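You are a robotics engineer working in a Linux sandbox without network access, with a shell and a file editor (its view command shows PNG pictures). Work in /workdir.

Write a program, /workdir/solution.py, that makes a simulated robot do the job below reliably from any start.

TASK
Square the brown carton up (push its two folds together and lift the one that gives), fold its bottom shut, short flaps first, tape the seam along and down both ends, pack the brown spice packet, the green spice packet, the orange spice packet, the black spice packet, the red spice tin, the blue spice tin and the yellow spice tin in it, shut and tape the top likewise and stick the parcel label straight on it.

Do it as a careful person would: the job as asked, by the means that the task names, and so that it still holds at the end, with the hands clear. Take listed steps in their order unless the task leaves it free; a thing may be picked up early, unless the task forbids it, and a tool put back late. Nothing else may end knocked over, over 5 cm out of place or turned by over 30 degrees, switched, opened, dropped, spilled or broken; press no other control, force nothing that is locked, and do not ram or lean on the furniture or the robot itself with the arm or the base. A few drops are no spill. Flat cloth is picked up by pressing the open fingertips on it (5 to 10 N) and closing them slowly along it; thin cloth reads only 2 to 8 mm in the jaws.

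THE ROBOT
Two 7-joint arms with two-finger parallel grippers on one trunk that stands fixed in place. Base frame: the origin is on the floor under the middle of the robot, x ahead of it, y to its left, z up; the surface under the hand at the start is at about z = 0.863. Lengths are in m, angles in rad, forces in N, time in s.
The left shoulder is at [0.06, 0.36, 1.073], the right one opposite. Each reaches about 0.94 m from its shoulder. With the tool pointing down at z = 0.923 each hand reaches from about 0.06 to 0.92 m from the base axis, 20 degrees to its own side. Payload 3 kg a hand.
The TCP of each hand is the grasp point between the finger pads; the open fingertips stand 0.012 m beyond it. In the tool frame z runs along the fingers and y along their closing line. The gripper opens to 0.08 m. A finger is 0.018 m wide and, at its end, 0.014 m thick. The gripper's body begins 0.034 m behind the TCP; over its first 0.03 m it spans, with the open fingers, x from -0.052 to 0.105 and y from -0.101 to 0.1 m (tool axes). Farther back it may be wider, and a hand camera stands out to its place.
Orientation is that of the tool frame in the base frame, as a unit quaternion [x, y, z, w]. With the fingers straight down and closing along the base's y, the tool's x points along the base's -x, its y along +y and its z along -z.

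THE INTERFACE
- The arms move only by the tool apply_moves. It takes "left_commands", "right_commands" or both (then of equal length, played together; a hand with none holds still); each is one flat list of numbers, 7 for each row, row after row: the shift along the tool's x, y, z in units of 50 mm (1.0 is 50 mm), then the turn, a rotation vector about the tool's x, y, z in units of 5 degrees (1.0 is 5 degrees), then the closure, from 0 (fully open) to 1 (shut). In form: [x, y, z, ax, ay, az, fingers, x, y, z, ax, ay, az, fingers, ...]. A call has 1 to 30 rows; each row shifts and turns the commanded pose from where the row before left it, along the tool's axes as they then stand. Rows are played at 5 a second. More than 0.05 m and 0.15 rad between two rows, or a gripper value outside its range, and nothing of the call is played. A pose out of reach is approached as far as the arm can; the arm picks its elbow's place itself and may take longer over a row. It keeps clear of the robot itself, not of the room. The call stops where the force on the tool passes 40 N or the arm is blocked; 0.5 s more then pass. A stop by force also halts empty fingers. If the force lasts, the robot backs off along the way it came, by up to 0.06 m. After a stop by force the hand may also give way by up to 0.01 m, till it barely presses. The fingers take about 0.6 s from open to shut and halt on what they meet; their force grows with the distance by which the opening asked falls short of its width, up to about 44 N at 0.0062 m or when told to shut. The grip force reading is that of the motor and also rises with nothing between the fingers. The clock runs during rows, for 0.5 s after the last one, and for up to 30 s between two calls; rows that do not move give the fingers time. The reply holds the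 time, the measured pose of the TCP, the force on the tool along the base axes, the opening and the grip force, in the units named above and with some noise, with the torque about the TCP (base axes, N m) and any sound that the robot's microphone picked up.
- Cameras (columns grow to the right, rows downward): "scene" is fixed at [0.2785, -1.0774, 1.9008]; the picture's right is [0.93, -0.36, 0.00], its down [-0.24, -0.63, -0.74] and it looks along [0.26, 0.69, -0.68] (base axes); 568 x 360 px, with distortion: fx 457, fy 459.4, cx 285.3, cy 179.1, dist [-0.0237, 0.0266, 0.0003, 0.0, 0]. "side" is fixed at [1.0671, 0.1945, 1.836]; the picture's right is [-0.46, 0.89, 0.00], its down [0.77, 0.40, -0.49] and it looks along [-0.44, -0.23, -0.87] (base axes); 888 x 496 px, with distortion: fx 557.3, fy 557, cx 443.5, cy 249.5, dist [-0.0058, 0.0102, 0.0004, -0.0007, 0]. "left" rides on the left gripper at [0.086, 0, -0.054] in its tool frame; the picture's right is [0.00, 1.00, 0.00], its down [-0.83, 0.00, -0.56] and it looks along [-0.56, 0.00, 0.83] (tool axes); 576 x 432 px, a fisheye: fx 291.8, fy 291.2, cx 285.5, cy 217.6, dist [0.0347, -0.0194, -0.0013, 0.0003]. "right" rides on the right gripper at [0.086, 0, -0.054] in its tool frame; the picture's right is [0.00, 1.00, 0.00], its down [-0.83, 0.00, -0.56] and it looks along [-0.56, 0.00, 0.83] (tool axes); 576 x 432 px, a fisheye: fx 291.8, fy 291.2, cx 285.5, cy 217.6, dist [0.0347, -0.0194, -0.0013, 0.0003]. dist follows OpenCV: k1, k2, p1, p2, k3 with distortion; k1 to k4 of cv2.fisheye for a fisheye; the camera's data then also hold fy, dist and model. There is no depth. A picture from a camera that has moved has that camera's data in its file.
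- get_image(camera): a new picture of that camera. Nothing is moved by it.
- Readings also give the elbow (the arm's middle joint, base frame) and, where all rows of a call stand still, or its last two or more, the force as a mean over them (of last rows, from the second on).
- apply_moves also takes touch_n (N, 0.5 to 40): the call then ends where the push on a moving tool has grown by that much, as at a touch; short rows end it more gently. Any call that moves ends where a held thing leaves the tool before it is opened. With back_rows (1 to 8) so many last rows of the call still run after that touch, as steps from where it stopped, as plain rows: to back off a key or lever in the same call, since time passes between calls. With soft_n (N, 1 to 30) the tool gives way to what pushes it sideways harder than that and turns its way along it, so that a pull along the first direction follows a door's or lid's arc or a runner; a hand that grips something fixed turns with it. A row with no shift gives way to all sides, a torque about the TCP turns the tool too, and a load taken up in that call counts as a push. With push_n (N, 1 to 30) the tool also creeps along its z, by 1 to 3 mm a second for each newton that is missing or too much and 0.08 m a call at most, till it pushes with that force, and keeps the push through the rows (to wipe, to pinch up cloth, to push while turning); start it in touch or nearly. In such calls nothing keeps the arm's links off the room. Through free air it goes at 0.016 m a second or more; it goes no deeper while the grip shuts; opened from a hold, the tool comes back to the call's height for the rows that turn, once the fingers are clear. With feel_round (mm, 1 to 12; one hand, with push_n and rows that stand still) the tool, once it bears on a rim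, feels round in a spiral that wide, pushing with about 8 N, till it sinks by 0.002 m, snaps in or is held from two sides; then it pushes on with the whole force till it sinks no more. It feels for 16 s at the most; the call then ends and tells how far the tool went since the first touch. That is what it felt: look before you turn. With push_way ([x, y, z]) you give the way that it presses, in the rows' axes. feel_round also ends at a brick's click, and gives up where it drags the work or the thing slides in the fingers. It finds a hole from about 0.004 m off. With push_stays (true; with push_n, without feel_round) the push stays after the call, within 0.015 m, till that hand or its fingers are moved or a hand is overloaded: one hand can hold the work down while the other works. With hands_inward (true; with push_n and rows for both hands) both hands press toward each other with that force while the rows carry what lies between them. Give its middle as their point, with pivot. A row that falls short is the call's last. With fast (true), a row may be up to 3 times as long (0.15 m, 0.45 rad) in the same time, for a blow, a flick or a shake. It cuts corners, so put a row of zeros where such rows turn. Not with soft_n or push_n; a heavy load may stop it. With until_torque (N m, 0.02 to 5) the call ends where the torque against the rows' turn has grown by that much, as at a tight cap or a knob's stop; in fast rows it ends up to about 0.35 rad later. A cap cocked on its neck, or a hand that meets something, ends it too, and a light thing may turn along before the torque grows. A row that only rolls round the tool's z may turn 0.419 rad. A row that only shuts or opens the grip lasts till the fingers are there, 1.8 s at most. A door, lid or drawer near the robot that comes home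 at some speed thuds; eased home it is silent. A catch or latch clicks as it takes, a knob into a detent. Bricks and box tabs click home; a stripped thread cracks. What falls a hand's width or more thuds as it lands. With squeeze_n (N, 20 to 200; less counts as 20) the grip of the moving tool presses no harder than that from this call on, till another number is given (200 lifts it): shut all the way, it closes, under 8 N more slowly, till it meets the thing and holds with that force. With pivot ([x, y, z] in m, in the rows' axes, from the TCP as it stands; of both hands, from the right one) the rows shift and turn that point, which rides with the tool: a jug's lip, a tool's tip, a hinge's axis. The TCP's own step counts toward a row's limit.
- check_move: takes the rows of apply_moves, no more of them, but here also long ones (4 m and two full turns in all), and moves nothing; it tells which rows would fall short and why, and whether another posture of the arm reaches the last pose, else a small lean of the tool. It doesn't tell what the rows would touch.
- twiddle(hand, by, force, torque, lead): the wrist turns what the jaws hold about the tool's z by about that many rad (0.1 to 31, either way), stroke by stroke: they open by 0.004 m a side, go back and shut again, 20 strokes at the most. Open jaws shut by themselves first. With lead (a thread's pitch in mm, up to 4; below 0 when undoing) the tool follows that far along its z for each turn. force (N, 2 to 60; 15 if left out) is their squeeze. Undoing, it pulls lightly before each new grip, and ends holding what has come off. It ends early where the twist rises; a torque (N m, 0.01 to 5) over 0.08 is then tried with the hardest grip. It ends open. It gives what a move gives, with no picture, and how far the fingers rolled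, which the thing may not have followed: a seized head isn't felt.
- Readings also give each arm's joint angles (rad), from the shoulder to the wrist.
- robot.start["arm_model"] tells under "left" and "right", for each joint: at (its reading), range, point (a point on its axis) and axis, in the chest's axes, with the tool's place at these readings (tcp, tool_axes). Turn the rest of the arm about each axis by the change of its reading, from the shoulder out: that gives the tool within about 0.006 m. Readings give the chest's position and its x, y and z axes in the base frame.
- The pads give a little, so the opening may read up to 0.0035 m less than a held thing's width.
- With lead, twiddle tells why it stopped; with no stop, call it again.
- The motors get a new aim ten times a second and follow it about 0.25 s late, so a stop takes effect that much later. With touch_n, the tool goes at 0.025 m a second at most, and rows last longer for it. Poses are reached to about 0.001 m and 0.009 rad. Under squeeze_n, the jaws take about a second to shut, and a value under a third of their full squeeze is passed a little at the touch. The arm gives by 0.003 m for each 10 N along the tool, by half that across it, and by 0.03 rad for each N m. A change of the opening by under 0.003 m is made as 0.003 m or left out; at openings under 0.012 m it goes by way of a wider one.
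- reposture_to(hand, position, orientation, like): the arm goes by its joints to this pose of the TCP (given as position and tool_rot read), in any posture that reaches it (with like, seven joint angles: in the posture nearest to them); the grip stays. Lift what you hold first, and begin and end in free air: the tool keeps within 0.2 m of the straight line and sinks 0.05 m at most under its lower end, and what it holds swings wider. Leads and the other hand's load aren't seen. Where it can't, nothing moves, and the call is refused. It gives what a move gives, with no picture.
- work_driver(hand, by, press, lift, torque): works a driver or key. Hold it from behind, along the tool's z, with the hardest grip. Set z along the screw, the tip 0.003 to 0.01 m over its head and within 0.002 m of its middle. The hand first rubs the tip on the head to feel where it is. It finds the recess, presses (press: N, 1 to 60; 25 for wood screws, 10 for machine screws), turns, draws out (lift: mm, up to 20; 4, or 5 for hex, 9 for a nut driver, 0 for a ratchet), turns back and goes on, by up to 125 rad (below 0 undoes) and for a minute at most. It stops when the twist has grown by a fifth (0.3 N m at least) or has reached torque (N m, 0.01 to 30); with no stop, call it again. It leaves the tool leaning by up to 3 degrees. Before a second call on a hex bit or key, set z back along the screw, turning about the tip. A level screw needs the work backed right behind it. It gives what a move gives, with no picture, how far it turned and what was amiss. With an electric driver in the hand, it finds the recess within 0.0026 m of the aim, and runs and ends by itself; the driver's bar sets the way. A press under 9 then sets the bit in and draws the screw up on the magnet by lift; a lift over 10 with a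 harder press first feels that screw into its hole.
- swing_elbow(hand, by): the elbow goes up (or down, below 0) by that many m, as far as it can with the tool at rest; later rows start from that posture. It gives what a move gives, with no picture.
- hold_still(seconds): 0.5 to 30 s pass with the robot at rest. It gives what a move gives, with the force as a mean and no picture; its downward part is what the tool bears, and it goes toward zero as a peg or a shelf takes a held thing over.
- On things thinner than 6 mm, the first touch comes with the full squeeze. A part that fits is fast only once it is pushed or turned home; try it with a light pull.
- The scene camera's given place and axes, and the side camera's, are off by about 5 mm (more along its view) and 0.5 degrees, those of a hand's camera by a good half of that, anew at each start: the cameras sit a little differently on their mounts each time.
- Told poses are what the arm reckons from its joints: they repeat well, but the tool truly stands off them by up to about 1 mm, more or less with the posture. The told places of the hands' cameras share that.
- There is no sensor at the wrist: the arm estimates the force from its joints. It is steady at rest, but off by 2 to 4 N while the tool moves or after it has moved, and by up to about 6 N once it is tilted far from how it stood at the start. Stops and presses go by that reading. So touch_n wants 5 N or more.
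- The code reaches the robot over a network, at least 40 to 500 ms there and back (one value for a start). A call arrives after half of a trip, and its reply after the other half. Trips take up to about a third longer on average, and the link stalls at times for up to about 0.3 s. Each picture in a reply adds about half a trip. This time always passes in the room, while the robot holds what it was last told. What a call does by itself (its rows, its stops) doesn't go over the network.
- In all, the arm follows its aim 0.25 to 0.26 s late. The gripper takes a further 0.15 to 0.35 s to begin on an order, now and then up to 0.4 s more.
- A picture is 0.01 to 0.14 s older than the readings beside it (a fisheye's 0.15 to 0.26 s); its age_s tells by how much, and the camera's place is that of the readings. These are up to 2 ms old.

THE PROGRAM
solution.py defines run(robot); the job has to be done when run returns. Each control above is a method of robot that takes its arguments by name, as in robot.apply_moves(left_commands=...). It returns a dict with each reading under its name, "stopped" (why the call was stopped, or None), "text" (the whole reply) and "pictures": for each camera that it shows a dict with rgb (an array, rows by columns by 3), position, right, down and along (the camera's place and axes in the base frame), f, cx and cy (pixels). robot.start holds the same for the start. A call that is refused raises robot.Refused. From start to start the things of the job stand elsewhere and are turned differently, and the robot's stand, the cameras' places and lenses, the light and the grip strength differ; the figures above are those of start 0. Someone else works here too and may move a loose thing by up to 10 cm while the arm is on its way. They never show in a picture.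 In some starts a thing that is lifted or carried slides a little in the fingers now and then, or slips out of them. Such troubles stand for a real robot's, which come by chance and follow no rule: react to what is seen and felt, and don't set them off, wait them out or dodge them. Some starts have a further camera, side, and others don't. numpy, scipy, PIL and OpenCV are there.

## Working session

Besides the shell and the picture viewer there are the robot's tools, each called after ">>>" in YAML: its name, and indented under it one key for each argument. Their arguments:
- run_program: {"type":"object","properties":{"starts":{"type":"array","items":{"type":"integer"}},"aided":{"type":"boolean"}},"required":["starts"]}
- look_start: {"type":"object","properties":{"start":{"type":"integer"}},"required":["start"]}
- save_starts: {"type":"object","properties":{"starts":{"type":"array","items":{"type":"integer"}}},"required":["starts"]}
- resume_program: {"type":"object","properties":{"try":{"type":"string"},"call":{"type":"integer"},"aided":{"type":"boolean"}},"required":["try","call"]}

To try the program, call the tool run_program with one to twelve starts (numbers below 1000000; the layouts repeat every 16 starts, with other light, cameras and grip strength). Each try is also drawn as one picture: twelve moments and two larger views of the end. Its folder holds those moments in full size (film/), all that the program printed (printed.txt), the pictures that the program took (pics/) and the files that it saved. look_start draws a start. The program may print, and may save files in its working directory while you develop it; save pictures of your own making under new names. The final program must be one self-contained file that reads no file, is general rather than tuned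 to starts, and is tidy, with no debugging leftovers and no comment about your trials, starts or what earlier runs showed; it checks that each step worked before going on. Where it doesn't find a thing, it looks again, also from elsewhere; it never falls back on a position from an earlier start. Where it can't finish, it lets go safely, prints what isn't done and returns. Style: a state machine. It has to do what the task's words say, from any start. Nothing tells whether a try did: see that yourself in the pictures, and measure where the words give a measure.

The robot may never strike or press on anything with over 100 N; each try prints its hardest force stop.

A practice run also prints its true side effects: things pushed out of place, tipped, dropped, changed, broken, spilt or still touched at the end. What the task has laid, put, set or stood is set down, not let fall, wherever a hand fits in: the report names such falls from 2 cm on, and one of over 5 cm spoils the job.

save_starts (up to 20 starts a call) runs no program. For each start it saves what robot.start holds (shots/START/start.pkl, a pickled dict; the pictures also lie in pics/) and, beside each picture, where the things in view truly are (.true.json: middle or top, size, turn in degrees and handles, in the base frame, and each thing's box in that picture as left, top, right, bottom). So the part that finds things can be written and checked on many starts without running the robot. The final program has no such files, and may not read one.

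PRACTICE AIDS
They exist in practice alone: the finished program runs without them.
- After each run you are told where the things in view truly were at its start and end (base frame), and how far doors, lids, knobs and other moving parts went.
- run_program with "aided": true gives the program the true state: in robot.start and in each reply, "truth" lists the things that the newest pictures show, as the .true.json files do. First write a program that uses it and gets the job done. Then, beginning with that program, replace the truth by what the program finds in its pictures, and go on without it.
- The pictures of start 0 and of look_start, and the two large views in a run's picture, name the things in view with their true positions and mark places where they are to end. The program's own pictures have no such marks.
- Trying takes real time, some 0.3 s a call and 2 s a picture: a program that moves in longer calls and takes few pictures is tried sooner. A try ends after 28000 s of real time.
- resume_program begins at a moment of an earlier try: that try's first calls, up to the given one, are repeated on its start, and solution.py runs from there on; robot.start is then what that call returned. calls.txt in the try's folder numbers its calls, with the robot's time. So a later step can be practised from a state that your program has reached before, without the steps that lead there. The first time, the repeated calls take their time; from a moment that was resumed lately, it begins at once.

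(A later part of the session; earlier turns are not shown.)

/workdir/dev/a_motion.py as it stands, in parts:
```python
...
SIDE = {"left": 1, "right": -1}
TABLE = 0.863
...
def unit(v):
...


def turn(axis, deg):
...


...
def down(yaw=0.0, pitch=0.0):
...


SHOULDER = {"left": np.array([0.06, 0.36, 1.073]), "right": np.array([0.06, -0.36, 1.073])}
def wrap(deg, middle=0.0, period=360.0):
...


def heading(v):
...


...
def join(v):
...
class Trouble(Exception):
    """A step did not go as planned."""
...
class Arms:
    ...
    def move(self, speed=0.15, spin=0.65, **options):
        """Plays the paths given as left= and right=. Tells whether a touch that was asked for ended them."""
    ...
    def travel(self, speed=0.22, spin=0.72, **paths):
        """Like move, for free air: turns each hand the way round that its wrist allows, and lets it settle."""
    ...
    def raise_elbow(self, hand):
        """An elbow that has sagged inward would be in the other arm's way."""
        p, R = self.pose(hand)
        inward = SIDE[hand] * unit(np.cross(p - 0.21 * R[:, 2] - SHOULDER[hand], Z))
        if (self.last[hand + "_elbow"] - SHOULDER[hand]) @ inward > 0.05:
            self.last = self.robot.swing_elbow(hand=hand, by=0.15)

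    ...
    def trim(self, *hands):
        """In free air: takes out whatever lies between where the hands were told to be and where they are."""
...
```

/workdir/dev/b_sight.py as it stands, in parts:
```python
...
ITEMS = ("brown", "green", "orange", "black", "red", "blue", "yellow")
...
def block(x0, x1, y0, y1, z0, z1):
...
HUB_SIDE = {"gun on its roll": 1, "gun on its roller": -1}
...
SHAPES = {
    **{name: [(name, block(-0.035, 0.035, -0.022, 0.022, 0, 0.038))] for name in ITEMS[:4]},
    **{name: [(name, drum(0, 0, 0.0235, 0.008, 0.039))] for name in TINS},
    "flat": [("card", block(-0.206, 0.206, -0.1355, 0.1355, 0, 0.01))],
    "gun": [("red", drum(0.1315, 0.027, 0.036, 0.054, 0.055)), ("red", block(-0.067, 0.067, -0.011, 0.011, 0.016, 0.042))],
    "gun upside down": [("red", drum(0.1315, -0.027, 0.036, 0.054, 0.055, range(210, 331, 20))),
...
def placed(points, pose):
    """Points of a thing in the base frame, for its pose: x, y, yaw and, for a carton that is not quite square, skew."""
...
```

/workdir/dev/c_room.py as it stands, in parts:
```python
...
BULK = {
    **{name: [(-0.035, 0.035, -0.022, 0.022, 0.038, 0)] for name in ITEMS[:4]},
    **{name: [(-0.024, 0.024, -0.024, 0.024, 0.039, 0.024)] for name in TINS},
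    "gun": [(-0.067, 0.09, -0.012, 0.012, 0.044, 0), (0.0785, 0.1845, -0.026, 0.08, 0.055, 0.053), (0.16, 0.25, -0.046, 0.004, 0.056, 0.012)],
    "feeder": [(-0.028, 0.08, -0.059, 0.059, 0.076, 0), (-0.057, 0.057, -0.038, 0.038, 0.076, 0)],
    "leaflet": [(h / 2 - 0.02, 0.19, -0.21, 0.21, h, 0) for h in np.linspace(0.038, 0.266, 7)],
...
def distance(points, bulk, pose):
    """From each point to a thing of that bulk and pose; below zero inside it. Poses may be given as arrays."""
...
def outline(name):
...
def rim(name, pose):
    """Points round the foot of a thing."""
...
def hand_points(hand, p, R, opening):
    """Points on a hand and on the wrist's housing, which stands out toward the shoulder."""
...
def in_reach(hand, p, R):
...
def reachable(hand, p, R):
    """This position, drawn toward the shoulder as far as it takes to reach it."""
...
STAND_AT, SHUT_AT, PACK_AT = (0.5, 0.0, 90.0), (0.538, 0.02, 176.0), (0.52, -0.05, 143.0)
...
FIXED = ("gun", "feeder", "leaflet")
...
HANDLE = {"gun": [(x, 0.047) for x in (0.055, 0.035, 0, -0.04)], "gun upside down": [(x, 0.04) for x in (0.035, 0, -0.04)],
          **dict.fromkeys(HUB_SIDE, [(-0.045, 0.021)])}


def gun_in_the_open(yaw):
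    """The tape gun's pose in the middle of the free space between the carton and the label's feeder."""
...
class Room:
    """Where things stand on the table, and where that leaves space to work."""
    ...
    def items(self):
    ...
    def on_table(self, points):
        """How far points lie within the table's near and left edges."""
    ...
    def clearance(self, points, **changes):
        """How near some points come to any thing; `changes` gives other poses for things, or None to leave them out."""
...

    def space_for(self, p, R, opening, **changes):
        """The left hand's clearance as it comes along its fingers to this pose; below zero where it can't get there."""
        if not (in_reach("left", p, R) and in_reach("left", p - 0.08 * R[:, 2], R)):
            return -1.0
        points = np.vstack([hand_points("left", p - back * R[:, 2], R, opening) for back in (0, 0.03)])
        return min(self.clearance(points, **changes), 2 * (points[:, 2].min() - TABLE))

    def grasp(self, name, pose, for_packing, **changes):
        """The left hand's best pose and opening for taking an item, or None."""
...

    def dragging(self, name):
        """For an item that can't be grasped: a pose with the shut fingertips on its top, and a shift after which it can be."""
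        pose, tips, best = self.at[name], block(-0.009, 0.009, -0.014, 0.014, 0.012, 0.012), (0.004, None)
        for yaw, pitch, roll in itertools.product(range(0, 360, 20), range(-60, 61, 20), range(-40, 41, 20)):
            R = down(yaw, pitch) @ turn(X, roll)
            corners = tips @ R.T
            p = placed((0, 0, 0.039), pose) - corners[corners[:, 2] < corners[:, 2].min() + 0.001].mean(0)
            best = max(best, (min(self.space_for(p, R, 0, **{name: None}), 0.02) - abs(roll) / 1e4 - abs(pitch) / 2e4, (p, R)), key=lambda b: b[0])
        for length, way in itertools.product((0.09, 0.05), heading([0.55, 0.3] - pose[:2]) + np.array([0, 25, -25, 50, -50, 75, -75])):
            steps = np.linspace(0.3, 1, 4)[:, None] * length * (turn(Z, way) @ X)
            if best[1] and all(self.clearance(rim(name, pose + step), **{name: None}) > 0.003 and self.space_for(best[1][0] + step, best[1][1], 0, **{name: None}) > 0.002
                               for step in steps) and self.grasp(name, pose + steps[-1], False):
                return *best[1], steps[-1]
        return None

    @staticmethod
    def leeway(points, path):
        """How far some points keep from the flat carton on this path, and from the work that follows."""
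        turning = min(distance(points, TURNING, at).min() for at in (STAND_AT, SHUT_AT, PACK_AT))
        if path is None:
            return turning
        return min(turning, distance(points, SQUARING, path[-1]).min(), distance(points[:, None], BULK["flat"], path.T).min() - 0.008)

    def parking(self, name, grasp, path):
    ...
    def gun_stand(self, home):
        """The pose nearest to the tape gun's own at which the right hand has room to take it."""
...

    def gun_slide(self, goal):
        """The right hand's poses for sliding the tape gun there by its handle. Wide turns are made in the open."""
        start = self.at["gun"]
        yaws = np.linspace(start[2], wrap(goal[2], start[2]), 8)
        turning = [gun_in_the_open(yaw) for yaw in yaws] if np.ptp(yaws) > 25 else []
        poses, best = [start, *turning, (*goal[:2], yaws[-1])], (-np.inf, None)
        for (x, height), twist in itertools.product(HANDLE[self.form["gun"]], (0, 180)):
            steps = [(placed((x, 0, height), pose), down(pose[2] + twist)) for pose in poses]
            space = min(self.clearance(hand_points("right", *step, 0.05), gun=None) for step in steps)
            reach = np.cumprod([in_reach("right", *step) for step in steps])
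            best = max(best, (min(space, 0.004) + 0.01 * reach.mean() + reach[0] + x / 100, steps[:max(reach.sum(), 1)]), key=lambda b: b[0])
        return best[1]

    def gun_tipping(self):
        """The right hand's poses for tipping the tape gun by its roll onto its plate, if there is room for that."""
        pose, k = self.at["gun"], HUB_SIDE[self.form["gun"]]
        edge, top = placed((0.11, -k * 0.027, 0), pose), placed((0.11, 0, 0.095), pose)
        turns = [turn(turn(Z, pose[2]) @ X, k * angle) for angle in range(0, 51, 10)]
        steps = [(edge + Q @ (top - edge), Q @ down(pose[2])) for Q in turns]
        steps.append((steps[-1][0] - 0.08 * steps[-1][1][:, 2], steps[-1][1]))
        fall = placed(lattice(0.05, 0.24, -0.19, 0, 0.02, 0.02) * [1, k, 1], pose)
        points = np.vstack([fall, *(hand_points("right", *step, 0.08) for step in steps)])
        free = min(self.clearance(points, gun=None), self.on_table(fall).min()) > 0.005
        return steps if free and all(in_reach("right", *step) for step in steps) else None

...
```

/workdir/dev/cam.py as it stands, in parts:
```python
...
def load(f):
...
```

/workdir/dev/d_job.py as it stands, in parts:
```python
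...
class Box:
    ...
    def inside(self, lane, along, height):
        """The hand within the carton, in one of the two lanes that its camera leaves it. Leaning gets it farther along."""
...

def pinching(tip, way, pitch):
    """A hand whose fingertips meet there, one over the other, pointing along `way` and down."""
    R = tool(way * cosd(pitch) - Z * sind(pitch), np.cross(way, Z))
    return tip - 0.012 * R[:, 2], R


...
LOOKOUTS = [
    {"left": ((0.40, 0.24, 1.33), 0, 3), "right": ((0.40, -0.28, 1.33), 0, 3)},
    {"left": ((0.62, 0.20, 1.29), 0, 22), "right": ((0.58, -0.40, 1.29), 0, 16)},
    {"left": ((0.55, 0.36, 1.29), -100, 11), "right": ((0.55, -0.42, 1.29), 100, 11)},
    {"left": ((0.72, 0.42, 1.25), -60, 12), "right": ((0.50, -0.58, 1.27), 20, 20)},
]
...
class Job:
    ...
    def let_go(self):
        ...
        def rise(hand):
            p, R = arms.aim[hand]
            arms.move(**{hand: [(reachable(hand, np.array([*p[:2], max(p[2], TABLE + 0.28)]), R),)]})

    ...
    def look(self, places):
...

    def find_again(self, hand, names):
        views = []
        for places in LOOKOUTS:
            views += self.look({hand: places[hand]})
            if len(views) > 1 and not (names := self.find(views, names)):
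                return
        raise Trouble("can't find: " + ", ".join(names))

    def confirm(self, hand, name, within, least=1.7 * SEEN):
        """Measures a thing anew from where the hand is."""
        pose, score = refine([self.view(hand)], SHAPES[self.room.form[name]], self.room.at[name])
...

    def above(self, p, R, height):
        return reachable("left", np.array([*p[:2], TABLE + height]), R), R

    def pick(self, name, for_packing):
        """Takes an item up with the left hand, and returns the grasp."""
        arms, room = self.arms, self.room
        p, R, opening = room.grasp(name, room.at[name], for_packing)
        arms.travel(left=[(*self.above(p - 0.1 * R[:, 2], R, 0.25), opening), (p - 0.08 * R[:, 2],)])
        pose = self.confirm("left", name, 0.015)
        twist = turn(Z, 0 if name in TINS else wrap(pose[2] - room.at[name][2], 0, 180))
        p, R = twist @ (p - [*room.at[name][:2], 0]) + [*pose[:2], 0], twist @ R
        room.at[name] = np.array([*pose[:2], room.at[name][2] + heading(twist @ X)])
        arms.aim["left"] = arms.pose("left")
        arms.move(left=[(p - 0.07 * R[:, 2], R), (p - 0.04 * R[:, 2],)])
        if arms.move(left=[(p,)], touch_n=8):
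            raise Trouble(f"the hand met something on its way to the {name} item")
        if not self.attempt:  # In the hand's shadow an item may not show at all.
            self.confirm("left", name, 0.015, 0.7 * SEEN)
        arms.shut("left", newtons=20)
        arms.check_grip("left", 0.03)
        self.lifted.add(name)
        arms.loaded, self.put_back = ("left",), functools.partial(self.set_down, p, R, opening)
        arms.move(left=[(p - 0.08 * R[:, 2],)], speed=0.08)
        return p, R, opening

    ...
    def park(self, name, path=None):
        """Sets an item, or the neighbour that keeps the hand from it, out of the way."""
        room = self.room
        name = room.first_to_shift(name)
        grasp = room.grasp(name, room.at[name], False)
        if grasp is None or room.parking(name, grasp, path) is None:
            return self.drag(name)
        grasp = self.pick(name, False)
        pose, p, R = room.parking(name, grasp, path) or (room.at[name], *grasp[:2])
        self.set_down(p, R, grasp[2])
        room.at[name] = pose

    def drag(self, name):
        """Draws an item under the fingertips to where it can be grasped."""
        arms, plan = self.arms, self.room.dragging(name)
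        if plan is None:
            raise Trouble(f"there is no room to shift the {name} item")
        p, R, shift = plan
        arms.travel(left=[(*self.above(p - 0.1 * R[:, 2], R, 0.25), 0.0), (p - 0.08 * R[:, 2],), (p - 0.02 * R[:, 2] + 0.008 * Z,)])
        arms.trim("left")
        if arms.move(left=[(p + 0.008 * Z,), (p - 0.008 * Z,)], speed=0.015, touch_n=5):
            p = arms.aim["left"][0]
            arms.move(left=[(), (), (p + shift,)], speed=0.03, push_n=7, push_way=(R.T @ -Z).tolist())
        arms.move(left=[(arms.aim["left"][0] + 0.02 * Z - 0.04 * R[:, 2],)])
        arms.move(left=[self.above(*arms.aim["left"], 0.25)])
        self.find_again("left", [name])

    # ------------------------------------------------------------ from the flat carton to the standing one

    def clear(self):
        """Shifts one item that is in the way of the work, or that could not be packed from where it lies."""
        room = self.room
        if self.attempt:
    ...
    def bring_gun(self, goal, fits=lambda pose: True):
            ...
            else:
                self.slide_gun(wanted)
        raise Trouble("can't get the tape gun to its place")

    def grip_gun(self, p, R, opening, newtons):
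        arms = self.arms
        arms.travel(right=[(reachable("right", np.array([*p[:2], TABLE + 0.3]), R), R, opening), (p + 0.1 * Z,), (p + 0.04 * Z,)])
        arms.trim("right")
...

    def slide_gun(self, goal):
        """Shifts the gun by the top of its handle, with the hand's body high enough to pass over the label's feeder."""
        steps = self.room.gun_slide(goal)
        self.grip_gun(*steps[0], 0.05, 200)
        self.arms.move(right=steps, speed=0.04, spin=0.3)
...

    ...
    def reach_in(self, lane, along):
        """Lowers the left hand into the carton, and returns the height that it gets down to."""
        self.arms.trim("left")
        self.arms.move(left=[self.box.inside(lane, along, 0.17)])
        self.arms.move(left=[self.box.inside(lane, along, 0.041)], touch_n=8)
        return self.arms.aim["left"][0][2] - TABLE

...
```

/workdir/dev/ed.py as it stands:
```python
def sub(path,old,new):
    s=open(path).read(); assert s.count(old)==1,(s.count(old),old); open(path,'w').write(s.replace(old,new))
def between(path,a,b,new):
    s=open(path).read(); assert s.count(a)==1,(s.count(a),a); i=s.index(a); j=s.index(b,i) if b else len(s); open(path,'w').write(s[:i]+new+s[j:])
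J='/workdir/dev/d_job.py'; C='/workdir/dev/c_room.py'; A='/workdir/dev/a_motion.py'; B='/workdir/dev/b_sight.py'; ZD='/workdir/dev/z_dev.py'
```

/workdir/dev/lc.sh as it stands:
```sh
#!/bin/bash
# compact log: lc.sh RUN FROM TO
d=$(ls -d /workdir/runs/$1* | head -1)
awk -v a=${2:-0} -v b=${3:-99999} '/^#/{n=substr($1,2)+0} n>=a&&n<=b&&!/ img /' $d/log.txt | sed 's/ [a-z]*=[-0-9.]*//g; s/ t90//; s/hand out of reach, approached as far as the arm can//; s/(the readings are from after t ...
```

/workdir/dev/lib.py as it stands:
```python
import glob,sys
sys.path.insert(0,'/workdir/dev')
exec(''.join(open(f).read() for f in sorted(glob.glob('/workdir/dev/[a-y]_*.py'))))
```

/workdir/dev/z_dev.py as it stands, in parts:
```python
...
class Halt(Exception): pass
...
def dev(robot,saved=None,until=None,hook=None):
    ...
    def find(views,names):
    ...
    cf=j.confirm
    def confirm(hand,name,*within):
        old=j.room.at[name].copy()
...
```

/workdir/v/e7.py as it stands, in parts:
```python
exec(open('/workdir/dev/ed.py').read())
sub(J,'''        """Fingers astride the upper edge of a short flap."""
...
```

View /workdir/runs/090_start19/film.png

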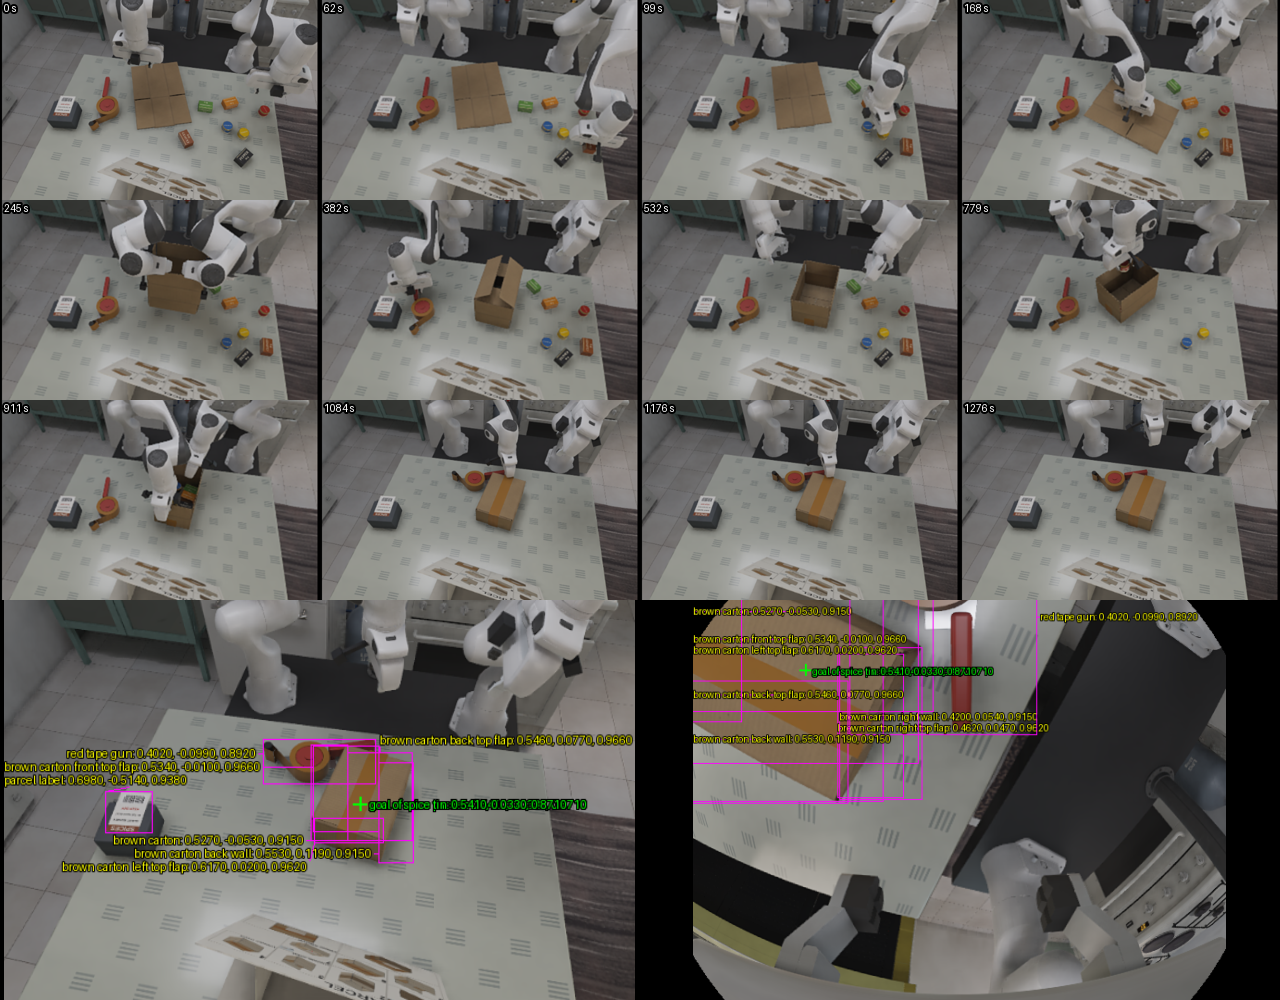

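```bash
cd /workdir; cat dev/kin.py | head -60; python3 - <<'E'
import json,glob,numpy as np
from scipy.spatial.transform import Rotation as Ro
for d in sorted(glob.glob('runs/090*')):
    rows=[json.loads(l) for l in open(d+'/readings.txt')]
    for r in rows:
        if r['tag']!='pack': continue
        R=Ro.from_quat(r['left_tool_rot']).as_matrix(); p=np.array(r['left_position'])
        if p[2]<0.92 and p[1]<-0.07 and p[0]<0.53 and R[2,2]>-0.995 and r['left_opening']>0.04 and p[0]>0.44:
            print(d[-7:],r['n'],p.round(3),round(np.degrees(np.arccos(-R[2,2]))),np.round(r['left_joint angles'],2),np.round(r['left_elbow'],2)); 
E
grep -n "drag\|push_n" runs/071*/log.txt | head -3
```

```text
import pickle,numpy as np,math
from scipy.spatial.transform import Rotation as Ro
_s=pickle.load(open('/workdir/shots/12/start.pkl','rb'))
CH=np.array(_s['chest position'])
def rot(a,t):
    x,y,z=a; c,s=math.cos(t),math.sin(t); C=1-c
    return np.array([[c+x*x*C,x*y*C-z*s,x*z*C+y*s],[y*x*C+z*s,c+y*y*C,y*z*C-x*s],[z*x*C-y*s,z*y*C+x*s,c+z*z*C]])
class Arm:
    def __init__(s,h):
        m=_s['arm_model'][h]; s.at=np.array(m['at']); s.ax=np.array(m['axis']); s.ax/=np.linalg.norm(s.ax,axis=1)[:,None]
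        s.pt=np.array(m['point'])+CH; s.tcp=np.array(m['tcp'])+CH; s.R=Ro.from_matrix(np.array(m['tool_axes']).T).as_matrix(); s.rg=np.array(m['range']); s.h=h
    def fk(s,q):
        R=np.eye(3); t=np.zeros(3); P=[];A=[]
        for i in range(7):
            P.append(R@s.pt[i]+t); A.append(R@s.ax[i])
            Q=rot(s.ax[i],q[i]-s.at[i]); t=t+R@(s.pt[i]-Q@s.pt[i]); R=R@Q
        return R@s.tcp+t,R@s.R,np.array(P),np.array(A)
    def ik(s,p,R,q,it=60,pull=0.0):
        q=np.array(q,float); mid=s.rg.mean(1); half=(s.rg[:,1]-s.rg[:,0])/2
        for k in range(it):
            c,C,P,A=s.fk(q); e=np.r_[p-c,0.3*Ro.from_matrix(R@C.T).as_rotvec()]
            if np.linalg.norm(e)<2e-4 and (pull==0 or k>10): return q,True
            J=np.r_[np.cross(A,c-P).T,0.3*A.T]; Ji=J.T@np.linalg.inv(J@J.T+1e-4*np.eye(6))
            d=Ji@e
            if pull and k<10:
                u=(q-mid)/half; d+=(np.eye(7)-Ji@J)@(-pull*u**7)
            m=np.abs(d).max(); q=np.clip(q+d*min(1,0.4/max(m,1e-9)),s.rg[:,0],s.rg[:,1])
        return q,np.linalg.norm(e)<1e-3
    def margin(s,q): return np.minimum(q-s.rg[:,0],s.rg[:,1]-q).min()
    def sols(s,p,R,n=40,seed=0):
        g=np.random.default_rng(seed); o=[]
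        for _ in range(n):
            q,ok=s.ik(p,R,g.uniform(s.rg[:,0],s.rg[:,1]),pull=0.3)
            if ok: o.append(q)
        return sorted(o,key=lambda q:-s.margin(q))
    def show(s,q):
        c,C,P,A=s.fk(q); return 'q=%s m=%.2f elb=%s wr=%s'%(np.round(q,2).tolist(),s.margin(q),np.round(P[3],2).tolist(),np.round(P[4],2).tolist())
ARM={h:Arm(h) for h in('left','right')}
def follow(h,poses,q,pull=0.2):
    a=ARM[h]; o=[]
    for p,R in poses:
        q,ok=a.ik(np.array(p,float),R,q,pull=pull); o.append((q,ok))
    return o
def balls(h,q):
    "spheres (centre, radius) covering the arm"
    c,C,P,A=ARM[h].fk(q); o=[]
    def seg(p,q,r,n): o.extend((p+(q-p)*t,r) for t in np.linspace(0,1,n))
    seg(P[1]-[0,0,0.25],P[1],0.07,3); seg(P[1],P[2],0.065,5); seg(P[2],P[3],0.065,2)
    f=P[4]-A[4]*np.dot(P[4]-P[3],A[4]); seg(P[3],f,0.062,2); seg(f,P[4],0.058,7)
    w=c-0.207*C[:,2]; seg(P[4],w,0.058,2); seg(w-0.04*C[:,2],c-0.12*C[:,2],0.047,4)
    seg(c+C@[0,-0.075,-0.068],c+C@[0,0.075,-0.068],0.033,5); o.append((c+C@[0.09,0,-0.066],0.026)); o.append((c+C@[-0.04,0,-0.063],0.024)); o.append((c+C@[0,0,-0.01],0.02))
    return np.array([x[0] for x in o]),np.array([x[1] for x in o])
def gap(a,b): return (np.linalg.norm(a[0][:,None]-b[0][None],axis=2)-a[1][:,None]-b[1][None]).min()
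start25 310 [ 0.513 -0.09   0.911] 7 [ 0.29  0.48  0.52  1.95 -0.39  0.69 -1.17] [0.25 0.26 1.32]
start27 300 [ 0.512 -0.091  0.912] 7 [ 0.3   0.47  0.51  1.96 -0.38  0.67 -1.2 ] [0.25 0.26 1.32]
```

```bash
cd /workdir; python3 - <<'E'
import json,glob,numpy as np
from scipy.spatial.transform import Rotation as Ro
for d in sorted(glob.glob('runs/090*'))+sorted(glob.glob('runs/085*')):
    rows=[json.loads(l) for l in open(d+'/readings.txt')]
    o=[]
    for a,r in zip(rows,rows[1:]):
        if r['tag']!='pack': continue
        R=Ro.from_quat(r['left_tool_rot']).as_matrix(); p=np.array(r['left_position'])
        if p[2]<0.92 and p[1]<-0.04 and R[2,2]>-0.995 and 0.044<r['left_opening']<0.05:
            o.append('%d %s %d J%s e%s'%(r['n'],p.round(3),round(np.degrees(np.arccos(-R[2,2]))),np.round(r['left_joint angles'],2)[[2,4,5]],np.round(r['left_elbow'],2)))
    print(d[-11:],*o[:2],sep='\n   ')
E
C=1 W=200 dev/lc.sh 090_start29 296 310 | head -20
```

```text
090_start16
090_start17
   350 [ 0.478 -0.056  0.905] 15 J[ 0.31 -0.12  1.12] e[0.24 0.24 1.32]
090_start19
   382 [ 0.476 -0.049  0.904] 15 J[ 0.27 -0.1   1.11] e[0.23 0.23 1.32]
090_start25
   310 [ 0.513 -0.09   0.911] 7 J[ 0.52 -0.39  0.69] e[0.25 0.26 1.32]
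   374 [ 0.478 -0.062  0.904] 15 J[ 0.33 -0.13  1.12] e[0.24 0.23 1.31]
090_start27
   300 [ 0.512 -0.091  0.912] 7 J[ 0.51 -0.38  0.67] e[0.25 0.26 1.32]
   364 [ 0.477 -0.063  0.905] 15 J[ 0.44 -0.21  1.13] e[0.25 0.24 1.31]
090_start29
   344 [ 0.482 -0.058  0.905] 15 J[ 0.27 -0.1   1.13] e[0.24 0.23 1.31]
090_start30
   319 [ 0.476 -0.056  0.904] 15 J[ 0.39 -0.15  1.12] e[0.25 0.24 1.32]
090_start37
   298 [ 0.482 -0.055  0.904] 15 J[ 0.16 -0.05  1.12] e[0.23 0.22 1.32]
085_start23
   392 [ 0.485 -0.059  0.904] 15 J[ 0.26 -0.1   1.12] e[0.24 0.23 1.31]
085_start24
   408 [ 0.484 -0.058  0.904] 15 J[ 0.25 -0.1   1.13] e[0.24 0.23 1.31]
085_start25
085_start26
   341 [ 0.472 -0.052  0.905] 15 J[ 0.26 -0.09  1.1 ] e[0.23 0.23 1.32]
085_start27
085_start28
   290 [ 0.498 -0.054  0.904] 15 J[ 0.24 -0.11  1.15] e[0.24 0.23 1.31]
085_start29
085_start31
   339 [ 0.475 -0.051  0.905] 15 J[ 0.63 -0.3   1.13] e[0.26 0.27 1.31]
#296 t655 L(0.501,-0.071,0.904) F(-1.6,-0.8,-0.5) o0.0000 C(0.469,-0.121,0.915) y143 
#297 t656 L(0.507,-0.077,0.904) F(-0.5,-0.3,-0.5) o0.0000 C(0.469,-0.121,0.915) y143 
#298 t657 L(0.513,-0.081,0.904) F(-2.3,-1.1,-0.6) o0.0000 C(0.469,-0.121,0.915) y143 
#299 t659 L(0.516,-0.083,0.904) F(-0.9,-0.6,-0.1) o0.0080 C(0.469,-0.121,0.915) y143 
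#300 t660 L(0.516,-0.083,0.904) F(-1.0,-0.6,0.0) o0.0239 C(0.469,-0.121,0.915) y143 
#301 t662 L(0.516,-0.083,0.904) F(-1.0,-0.5,-0.1) o0.0399 C(0.469,-0.121,0.915) y143 
#302 t663 L(0.516,-0.083,0.904) F(-1.1,-0.6,0.0) o0.0559 C(0.469,-0.121,0.915) y143 
#303 t664 L(0.516,-0.083,0.904) F(-1.1,-0.5,0.0) o0.0718 C(0.469,-0.121,0.915) y143 
#304 t668 L(0.504,-0.074,1.113) F(-1.9,0.1,-0.4) o0.0399 C(0.469,-0.121,0.915) y143 
.. box shift 0 score 0.51 err (-1,-2)
== pack (top, try 0) @305
#306 t673 L(0.352,0.386,0.976) F(-2.0,-0.9,0.0) o0.0661 C(0.469,-0.121,0.915) y143 
.. blue moved (-2,4,-5) score 0.57
#308 t675 L(0.351,0.389,0.934) F(-3.2,0.1,1.5) o0.0661 C(0.469,-0.121,0.915) y143 
#309 t677 L(0.351,0.389,0.893) F(-1.2,0.7,0.4) o0.0661 C(0.469,-0.121,0.915) y143 
.. blue moved (2,-1,-7) score 0.44
```

```bash
cd /workdir; python3 - <<'E'
import json,glob,numpy as np
from scipy.spatial.transform import Rotation as Ro
S=np.array([0.06,0.36,1.073])
for d in sorted(glob.glob('runs/090*')):
    rows=[json.loads(l) for l in open(d+'/readings.txt')]
    o=[]
    for r in rows:
        R=Ro.from_quat(r['left_tool_rot']).as_matrix(); p=np.array(r['left_position'])
        w=p-0.21*R[:,2]-S; inward=np.cross(w,[0,0,1]); inward/=np.linalg.norm(inward); off=(np.array(r['left_elbow'])-S)@inward
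        t=np.degrees(np.arccos(-R[2,2]))
        if r['tag']=='pack' and p[2]<0.92 and p[1]<0.03 and 3<t<8 and 0.04<r['left_opening']<0.05: o.append('%d:%.0f/%.2f'%(r['n'],off*1e3,r['left_joint angles'][4]))
        if r['tag']=='tape' and abs(t-30)<2 and p[2]<1.09 and r['left_opening']>0.07 and abs(r['left_ft_force'][2])<5: o.append('T%d:%.0f'%(r['n'],off*1e3))
    print(d[-11:],*o)
E
grep -h swing runs/090*/log.txt runs/085*/log.txt | cut -c1-250 | head -3; cat v/h_stow.py; cat dev/res.py; cat dev/gaps.py
```

```text
090_start16
090_start17 225:-9/-0.06 322:-34/-0.21 T443:23 T444:23 T445:23 T446:23 T447:23 T448:23
090_start19 258:-45/-0.26 354:-27/-0.16 T473:20 T474:20 T475:20
090_start25 T158:21 215:-59/-0.34 310:-64/-0.39 346:-35/-0.21 T459:8 T466:9 T467:9 T468:9 T469:9 T470:9 T471:9
090_start27 205:-56/-0.32 300:-62/-0.38 336:-50/-0.29 T455:19 T456:19 T457:19 T458:19 T459:19 T460:19
090_start29 196:-20/-0.12 291:-52/-0.30 T430:7 T437:5 T438:5 T439:5 T440:5 T441:5 T442:5
090_start30 194:-14/-0.09 291:-42/-0.25 T411:14 T412:14 T413:14 T414:14 T415:14 T416:14
090_start37 175:-36/-0.21 270:-20/-0.13 T383:7 T390:15 T391:15 T392:15 T393:15 T394:15 T395:15
def hook(j,r):
    push=j.push; bad=[1]
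    def push2(lane,end,inner):
        j.view('left'); ok=push(lane,end,inner); log('.. push',ok)
        return ok
    j.push=push2
    ins=Box.inside
    def inside(b,lane,along,height):
        if along==-0.022 and bad: bad.pop(); along=-0.005
        return ins(b,lane,along,height)
    Box.inside=inside
    def place():
        j.look({"left": (j.box.at(0, 0, 0.23), j.box.pose[2] + 90, 0)}); raise Halt
    j.place=place
def run(robot): dev(robot,SAVED,hook=hook)
#!/usr/bin/env python3
"""res.py RUN CALL [state]: prints a line SAVED=... for the state that began at that call"""
import sys,pickle,base64,glob,os
d=glob.glob('/workdir/runs/%s*'%sys.argv[1])[0]
S=[s for s in pickle.load(open(d+'/states.pkl','rb')) if s['n']==int(sys.argv[2])][-1]
if len(sys.argv)>3: S['state']=sys.argv[3]
S['off']=int(os.environ.get('OFF',0)); S['n']+=S['off']
print('import base64\nSAVED=pickle.loads(base64.b64decode(%r))'%base64.b64encode(pickle.dumps(S)).decode())
import sys,json,glob,numpy as np
sys.path.insert(0,'/workdir/dev')
from kin import *
lim=float(sys.argv[2]) if len(sys.argv)>2 else 0.03
for d in sorted(glob.glob('/workdir/runs/%s*'%sys.argv[1])):
    o=[]
    for l in open(d+'/readings.txt'):
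        r=json.loads(l)
        g=gap(balls('left',np.array(r['left_joint angles'])),balls('right',np.array(r['right_joint angles'])))
        if g<lim: o.append('%d %s %.0f'%(r['n'],r['tag'],g*1e3))
    print(d[-11:],'; '.join(o))<stdin>:10: RuntimeWarning: invalid value encountered in arccos
```

```bash
cd /workdir; python3 - <<'E' 2>/dev/null
import json,glob,numpy as np
from scipy.spatial.transform import Rotation as Ro
for d in sorted(glob.glob('runs/0[789]*')):
    try: rows=[json.loads(l) for l in open(d+'/readings.txt')]
    except: continue
    for r in rows:
        R=Ro.from_quat(r['left_tool_rot']).as_matrix(); p=np.array(r['left_position'])
        if r['tag']=='clear' and r['left_opening']<0.003 and p[2]<0.93: print(d[-11:],r['n'],p.round(3),'z in tool',(R.T@[0,0,-1]).round(2),r['left_ft_force'])
E
cat dev/plan.py; python3 - <<'E'
import pickle,numpy as np
L=pickle.load(open('/workdir/v/layouts2.pkl','rb'))
for k,v in (L.items() if isinstance(L,dict) else enumerate(L)):
    at=v[0] if isinstance(v,tuple) else v['at']
    print(k,*[n+str(np.round(at[n],2)) for n in('gun','feeder','leaflet')])
E
```

```text
071_start23 30 [0.955 0.283 0.92 ] z in tool [ 0.   -0.64  0.76] [-1.4, -0.4, 0.1]
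071_start23 31 [0.866 0.286 0.92 ] z in tool [-0.   -0.65  0.76] [1.3, -1.3, 7.1]
072_start19 39 [0.624 0.271 0.919] z in tool [ 0. -0.  1.] [-0.8, -0.9, -0.7]
072_start19 40 [0.625 0.272 0.914] z in tool [ 0. -0.  1.] [-0.9, -0.9, 2.5]
"plan.py N [layouts]: planning only, N variations each"
exec(open('/workdir/dev/lib.py').read())
import pickle,time
L=pickle.load(open('/workdir/v/layouts2.pkl','rb'))
def trial(k,seed):
    g=np.random.default_rng(seed); room=Room(); at,room.corner=L[k]; room.at={n:np.array(p) for n,p in at.items()}; room.form={n:n for n in SHAPES}; o=[]
    def jostle():
        for _ in range(30):
            n=g.choice(room.items()); a=g.uniform(0,360); p=room.at[n]+[*(g.uniform(0.05,0.1)*(turn(Z,a)@X)[:2]),g.uniform(-20,20)]
            if room.clearance(rim(n,p),**{n:None})>0.004 and room.on_table(rim(n,p)).min()>0: room.at[n]=p; o.append('~'+n[:3]); return
    def park(name,path=None):
        name=room.first_to_shift(name); grasp=room.grasp(name,room.at[name],False); spot=grasp and room.parking(name,grasp,path)
        if spot is None:
            plan=room.dragging(name)
            if plan is None: o.append('STUCK %s %s g=%s'%(name,np.round(room.at[name],2),grasp is not None)); raise Trouble
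            room.at[name]=room.at[name]+plan[2]; o.append('drag '+name[:3])
        else: room.at[name]=spot[0]; o.append(name[:3])
    try:
        if seed: jostle()
        for i in range(31):
            path=room.slide_path()
            if path is None: o.append('NOPATH'); raise Trouble
            for name in ITEMS:
                alone={**dict.fromkeys(ITEMS),'flat':None,'open':PACK_AT}
                if room.leeway(rim(name,room.at[name]),path)<(0.008 if len(path)>1 else 0) or not room.grasp(name,room.at[name],True,**alone):
                    park(name,path); break
            else:
                if len(path)==1: break
                room.at['flat']=path[-1]; o.append('slide')
        else: o.append('LOOP'); raise Trouble
        del room.at['flat']; room.at['open']=np.array(PACK_AT); o.append('|')
        if seed: jostle()
        for name in ITEMS:
            for i in range(8):
                if room.grasp(name,room.at[name],True): break
                park(name)
            else: o.append('LOOP'); raise Trouble
            del room.at[name]
    except Trouble: return False,o
    return True,o
for k in [int(a) for a in sys.argv[2:]] or range(16):
    for seed in range(int(sys.argv[1])):
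        t=time.time(); ok,o=trial(k,seed and seed+100*k)
        if not ok or not seed or len(o)>12: print(k,seed,'%.0fs'%(time.time()-t),*o,flush=True)
0 gun[ 0.64 -0.42  4.79] feeder[ 0.66 -0.55 11.27] leaflet[ 0.85 -0.06 21.01]
1 gun[ 0.46 -0.52  2.89] feeder[ 0.77 -0.65  9.01] leaflet[ 0.93 -0.06  2.  ]
2 gun[ 0.55 -0.45  9.2 ] feeder[ 0.75 -0.59  0.23] leaflet[ 0.84 -0.13 -2.04]
3 gun[ 0.52 -0.37 11.28] feeder[ 0.7  -0.51  7.48] leaflet[ 0.88  0.05 -6.83]
4 gun[ 0.44 -0.43 13.4 ] feeder[ 0.68 -0.55 -3.22] leaflet[  0.89  -0.   -14.84]
5 gun[ 0.47 -0.44  1.46] feeder[ 0.69 -0.54 -6.37] leaflet[ 0.8  -0.07 -8.72]
6 gun[ 0.5  -0.42 14.57] feeder[ 0.7  -0.56  3.61] leaflet[ 0.83 -0.04  1.96]
7 gun[ 0.56 -0.35 10.07] feeder[ 0.79 -0.48 -7.61] leaflet[ 0.86 -0.   -6.42]
8 gun[ 0.57 -0.43  5.8 ] feeder[ 0.7  -0.57  3.41] leaflet[ 0.95 -0.   11.  ]
9 gun[ 0.45 -0.33 16.59] feeder[ 0.68 -0.55 -4.95] leaflet[ 0.85  0.05 -1.94]
10 gun[ 0.48 -0.41  5.17] feeder[ 0.76 -0.55  2.35] leaflet[ 0.92  0.04 10.45]
11 gun[ 0.49 -0.38  4.43] feeder[  0.68  -0.49 -16.38] leaflet[ 0.85 -0.   14.18]
12 gun[ 0.47 -0.34 -3.43] feeder[ 0.67 -0.5  -3.26] leaflet[  0.84   0.02 -16.85]
13 gun[ 0.52 -0.41 12.29] feeder[ 0.69 -0.55  1.63] leaflet[0.95 0.03 1.52]
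14 gun[ 0.68 -0.47 -3.17] feeder[ 0.68 -0.61  0.49] leaflet[ 0.87 -0.1  -3.6 ]
15 gun[ 0.55 -0.39  4.88] feeder[ 0.72 -0.55  3.04] leaflet[ 0.99 -0.05  7.61]
```

```bash
cd /workdir; python3 - <<'E'
exec(open('dev/ed.py').read())
sub(A,'''        """An elbow that has sagged inward would be in the other arm's way."""
        p, R = self.pose(hand)
        inward = SIDE[hand] * unit(np.cross(p - 0.21 * R[:, 2] - SHOULDER[hand], Z))
        if (self.last[hand + "_elbow"] - SHOULDER[hand]) @ inward > 0.05:
''','''        """An elbow that has sagged would be in the other arm's way, and it makes the wrist's housing dip."""
        p, R = self.pose(hand)
        sideways = unit(np.cross(p - 0.21 * R[:, 2] - SHOULDER[hand], Z))
        if abs((self.last[hand + "_elbow"] - SHOULDER[hand]) @ sideways) > 0.03:
''')
sub(J,'''        self.arms.trim("left")
        self.arms.move(left=[self.box.inside(lane, along, 0.17)])
''','''        self.arms.raise_elbow("left")
        self.arms.trim("left")
        self.arms.move(left=[self.box.inside(lane, along, 0.17)])
''')
sub(C,'''    def space_for(self, p, R, opening, **changes):
        """The left hand's clearance as it comes along its fingers to this pose; below zero where it can't get there."""
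        if not (in_reach("left", p, R) and in_reach("left", p - 0.08 * R[:, 2], R)):
            return -1.0
        points = np.vstack([hand_points("left", p - back * R[:, 2], R, opening) for back in (0, 0.03)])
''','''    def space_for(self, p, R, opening, hand="left", **changes):
        """A hand's clearance as it comes along its fingers to this pose; below zero where it can't get there."""
        if not (in_reach(hand, p, R) and in_reach(hand, p - 0.08 * R[:, 2], R)):
            return -1.0
        points = np.vstack([hand_points(hand, p - back * R[:, 2], R, opening) for back in (0, 0.03)])
''')
between(C,'    def dragging(self, name):','    @staticmethod','''    def pressing(self, hand, name, top):
        """Poses with the shut fingertips on that point of a thing, the best first."""
        tips, poses = block(-0.009, 0.009, -0.014, 0.014, 0.012, 0.012), []
        for yaw, pitch, roll in itertools.product(range(0, 360, 20), (-14, 0, 14), range(-40, 41, 10)):
            R = down(yaw, pitch) @ turn(X, roll)
            corners = tips @ R.T
            p = placed(top, self.at[name]) - corners[corners[:, 2] < corners[:, 2].min() + 0.001].mean(0)
            if (space := self.space_for(p, R, 0, hand, **{name: None})) > 0.004:
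                poses.append((min(space, 0.02) - (abs(roll) + abs(pitch)) / 1e4, p, R))
        return [pose[1:] for pose in sorted(poses, key=lambda pose: -pose[0])]

    def dragging(self, name):
        """For an item that can't be grasped: a pose with the shut fingertips on its top, and a shift after which it can be."""
        pose, poses = self.at[name], self.pressing("left", name, (0, 0, 0.039))[:10]
        for length, way in itertools.product((0.09, 0.05), heading([0.55, 0.3] - pose[:2]) + np.array([0, 25, -25, 50, -50, 75, -75])):
            steps = np.linspace(0.3, 1, 4)[:, None] * length * (turn(Z, way) @ X)
            if all(self.clearance(rim(name, pose + step), **{name: None}) > 0.003 for step in steps) and self.grasp(name, pose + steps[-1], False):
                for p, R in poses:
                    if all(self.space_for(p + step, R, 0, **{name: None}) > 0.002 for step in steps):
                        return p, R, steps[-1]
        return None

''')
between(C,'    def gun_slide(self, goal):','    def gun_tipping','''    def gun_rim(self, pose):
        return placed(outline("gun") * [1, -1 if self.form["gun"] == "gun upside down" else 1, 1], pose)

    def gun_slide(self, goal):
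        """The right hand's poses for sliding the tape gun there by its handle, if that can be done. Wide turns are made in the open."""
        start = self.at["gun"]
        yaws = np.linspace(start[2], wrap(goal[2], start[2]), 8)
        turning = [gun_in_the_open(yaw) for yaw in yaws] if np.ptp(yaws) > 25 else []
        poses, best = [*turning, (*goal[:2], yaws[-1])], (-np.inf, None)
        poses = [*np.linspace(start, poses[0], 5, endpoint=False), *poses]
        if min(distance(self.gun_rim(pose), BULK["open"], self.at["open"]).min() for pose in poses[1:]) < 0:
            return None
        for (x, height), twist in itertools.product(HANDLE[self.form["gun"]], (0, 180)):
            steps = [(placed((x, 0, height), pose), down(pose[2] + twist)) for pose in poses]
            spaces = [self.clearance(hand_points("right", *step, 0.05), gun=None) for step in steps]
            free = np.cumprod([in_reach("right", *step) and space > -0.002 for step, space in zip(steps, spaces)])
            if free[5]:
                best = max(best, (min(*spaces, 0.004) + 0.01 * free.mean() + x / 100, steps[:free.sum()]), key=lambda b: b[0])
        return best[1]

    def gun_dragging(self):
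        """A pose with the right hand's shut fingertips on the tape gun's roll, and a shift that takes it toward the open."""
        pose, top, best = self.at["gun"], ROLL_TOP[self.form["gun"]], (-np.inf, None)
        way = placed((0.09, 0, top[2]), gun_in_the_open(0)) - placed(top, pose)
        for length, angle in itertools.product((0.08, 0.16, 0.24), range(-90, 91, 15)):
            steps = np.linspace(0.2, 1, 5)[:, None] * length * (turn(Z, angle) @ unit(way))
            rims = [self.gun_rim(pose + step) for step in steps]
            rubbing = sum(max(0.01 - self.clearance(points, gun=None), 0) for points in rims)
            gain = -np.linalg.norm(way - steps[-1]) - 3 * rubbing + 3 * min(self.on_table(rims[-1]).min(), 0)
            best = max(best, (gain, steps), key=lambda b: b[0])
        for p, R in self.pressing("right", "gun", top):
            if all(self.space_for(p + step, R, 0, "right", gun=None) > 0.002 for step in best[1]):
                return p, R, best[1][-1]
        return None

''')
sub(C,'''          **dict.fromkeys(HUB_SIDE, [(-0.045, 0.021)])}
''','''          **dict.fromkeys(HUB_SIDE, [(-0.045, 0.021)])}
ROLL_TOP = {"gun": (0.1315, 0.027, 0.055), "gun upside down": (0.1315, -0.027, 0.057), **dict.fromkeys(HUB_SIDE, (0.11, 0, 0.106))}
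''')
sub(J,'''            return self.drag(name)
''','''            self.drag("left", name, room.dragging(name))
            return self.find_again("left", [name])
''')
between(J,'    def drag(self, name):','    # ------------------------------------------------------------ from the flat','''    def drag(self, hand, name, plan):
        """Draws a thing under the fingertips to where it can be grasped."""
        if plan is None:
            raise Trouble(f"there is no room to shift: {name}")
        arms, (p, R, shift) = self.arms, plan
        arms.travel(**{hand: [(*above(hand, p - 0.1 * R[:, 2], R, 0.3), 0.0), (p - 0.08 * R[:, 2],), (p - 0.02 * R[:, 2] + 0.008 * Z,)]})
        arms.trim(hand)
        if arms.move(**{hand: [(p + 0.008 * Z,), (p - 0.012 * Z,)]}, speed=0.015, touch_n=5):
            p = arms.aim[hand][0]
            arms.move(**{hand: [(), (), (p + shift,)]}, speed=0.045, push_n=7 if name in ITEMS else 12, push_way=(R.T @ -Z).tolist())
        arms.move(**{hand: [(arms.aim[hand][0] + 0.02 * Z - 0.04 * R[:, 2],)]})
        arms.move(**{hand: [above(hand, *arms.aim[hand], 0.3)]})

''')
sub(J,'''    def above(self, p, R, height):
        return reachable("left", np.array([*p[:2], TABLE + height]), R), R

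''','')
s=open(J).read().replace('self.above(','above("left", '); open(J,'w').write(s)
sub(J,'''def pinching(tip, way, pitch):''','''def above(hand, p, R, height):
    """The pose at that height over the table that is nearest to this one."""
    return reachable(hand, np.array([*p[:2], TABLE + height]), R), R


def pinching(tip, way, pitch):''')
sub(J,'''            arms.move(**{hand: [(reachable(hand, np.array([*p[:2], max(p[2], TABLE + 0.28)]), R),)]})''','''            arms.move(**{hand: [above(hand, p, R, max(p[2] - TABLE, 0.28))]})''')
sub(J,'''[(reachable("right", np.array([*p[:2], TABLE + 0.3]), R), R, opening),''','''[(*above("right", p, R, 0.3), opening),''')
sub(J,'''            else:
                self.slide_gun(wanted)
''','''            elif steps := room.gun_slide(wanted):
                self.slide_gun(steps)
            else:
                self.drag("right", "gun", room.gun_dragging())
''')
sub(J,'''    def slide_gun(self, goal):''','''    def slide_gun(self, steps):''')
sub(J,'''        steps = self.room.gun_slide(goal)
''','')
between(J,'    def find_again(self, hand, names):','    def confirm(','''    def find_again(self, hand, names):
        """Looks for these things with one hand's camera, and at last with the other's too."""
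        views = []
        for places in [{hand: places[hand]} for places in LOOKOUTS] + LOOKOUTS[:2]:
            views += self.look(places)
            if len(views) > 1 and not (names := self.find(views, names)):
                return
        raise Trouble("can't find: " + ", ".join(names))

''')
E
cat > dev/gunplan.py <<'E'
"gunplan.py: random gun poses -> can the planners bring it home?"
exec(open('/workdir/dev/lib.py').read())
import pickle,time
L=pickle.load(open('/workdir/v/layouts2.pkl','rb'))
def setup(k):
    room=Room(); at,room.corner=L[k]; room.at={n:np.array(at[n]) for n in FIXED}; room.at['open']=np.array(SHUT_AT); room.form={n:n for n in SHAPES}; return room
def bring(room,goal,fits,o):
    for _ in range(10):
        pose,form=room.at['gun'],room.form['gun']
        wanted=goal if form=='gun' else gun_in_the_open(wrap(90 if form in HUB_SIDE else 0,pose[2],180))
        there=math.dist(pose[:2],wanted[:2])<0.025 and abs(wrap(pose[2]-wanted[2]))<12
        if form in HUB_SIDE and room.gun_tipping(): room.form['gun']='gun'; o.append('tip')
        elif form=='gun upside down' and there: room.form['gun']='gun'; room.at['gun']=gun_in_the_open(0); o.append('over')
        elif form=='gun' and there and fits(pose): return True
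        elif steps:=room.gun_slide(wanted):
            Q=steps[-1][1]@steps[0][1].T; p=Q@(np.array([*pose[:2],0])-steps[0][0]*[1,1,0])+steps[-1][0]; room.at['gun']=np.array([*p[:2],pose[2]+heading(Q@X)]); o.append('slide%d'%len(steps))
        else:
            plan=room.gun_dragging()
            if plan is None: o.append('NONE'); return False
            room.at['gun']=pose+plan[2]; o.append('drag%.2f'%np.linalg.norm(plan[2]))
    return False
if sys.argv[1]=='0':
  for k in range(16):
    room=setup(k); home=room.at['gun']; o=[]; print(k,bring(room,room.gun_stand(home),room.can_take_gun,o),bring(room,home,lambda p:True,o),*o)
else:
  g=np.random.default_rng(1); n=0; bad=0
  while n<int(sys.argv[1]):
    k=g.integers(16); room=setup(k); home=room.at['gun']; goal=room.gun_stand(home); yaw=g.uniform(0,360); c=np.array([g.uniform(0.3,0.9),g.uniform(-0.55,0.12)])
    pose=np.array([*(c-0.11*(turn(Z,yaw)@X)[:2]),yaw]); room.form['gun']=f=g.choice(['gun','gun','gun upside down','gun on its roll'])
    if room.clearance(room.gun_rim(pose),gun=None)<0.003 or room.on_table(room.gun_rim(pose)).min()<-0.05: continue
    n+=1; room.at['gun']=pose; o=[]; t=time.time(); ok=bring(room,goal,room.can_take_gun,o); bad+=not ok
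    if not ok or len(o)>6: print(k,f[4:],c.round(2),round(yaw),ok,*o,room.at['gun'].round(2),'%.0fs'%(time.time()-t))
  print('bad',bad)
E
cat dev/lib.py; python3 dev/gunplan.py 0; time python3 dev/gunplan.py 100
```

```text
import glob,sys
sys.path.insert(0,'/workdir/dev')
exec(''.join(open(f).read() for f in sorted(glob.glob('/workdir/dev/[a-y]_*.py'))))
0 True True slide6 slide6
1 True True
2 True True
3 True True
4 True True
5 True True
6 True True
7 True True
8 True True
9 True True
10 True True
11 True True
12 True True
13 True True
14 True True slide6 slide6
15 True True
14 on its roll [ 0.37 -0.47] 224 False slide14 slide6 slide6 slide6 slide6 slide6 slide6 slide6 slide6 slide6 [ 4.9e-01 -2.1e-01  2.7e+02] 0s
2 on its roll [ 0.4  -0.25] 239 False drag0.08 drag0.08 slide14 slide6 slide6 slide6 slide6 slide6 slide6 slide6 [ 4.9e-01 -2.1e-01  2.7e+02] 1s
0 on its roll [ 0.69 -0.36] 346 False slide14 slide6 slide6 slide6 slide6 slide6 slide6 slide6 slide6 slide6 [ 4.9e-01 -2.1e-01  2.7e+02] 0s
12 on its roll [ 0.82 -0.52] 262 False slide6 slide6 slide6 slide6 slide6 slide6 slide6 slide6 slide6 slide6 [ 4.9e-01 -2.1e-01  2.7e+02] 0s
9 on its roll [ 0.45 -0.35] 279 False slide6 slide6 slide6 slide6 slide6 slide6 slide6 slide6 slide6 slide6 [ 4.9e-01 -2.1e-01  2.7e+02] 0s
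9 on its roll [ 0.37 -0.41] 281 False slide6 slide6 slide6 slide6 slide6 slide6 slide6 slide6 slide6 slide6 [ 4.9e-01 -2.1e-01  2.7e+02] 0s
3 on its roll [ 0.7  -0.35] 343 False slide14 slide6 slide6 slide6 slide6 slide6 slide6 slide6 slide6 slide6 [ 4.9e-01 -2.1e-01  2.7e+02] 0s
bad 7
real	0m11.951s
user	0m12.103s
sys	0m0.040s
```

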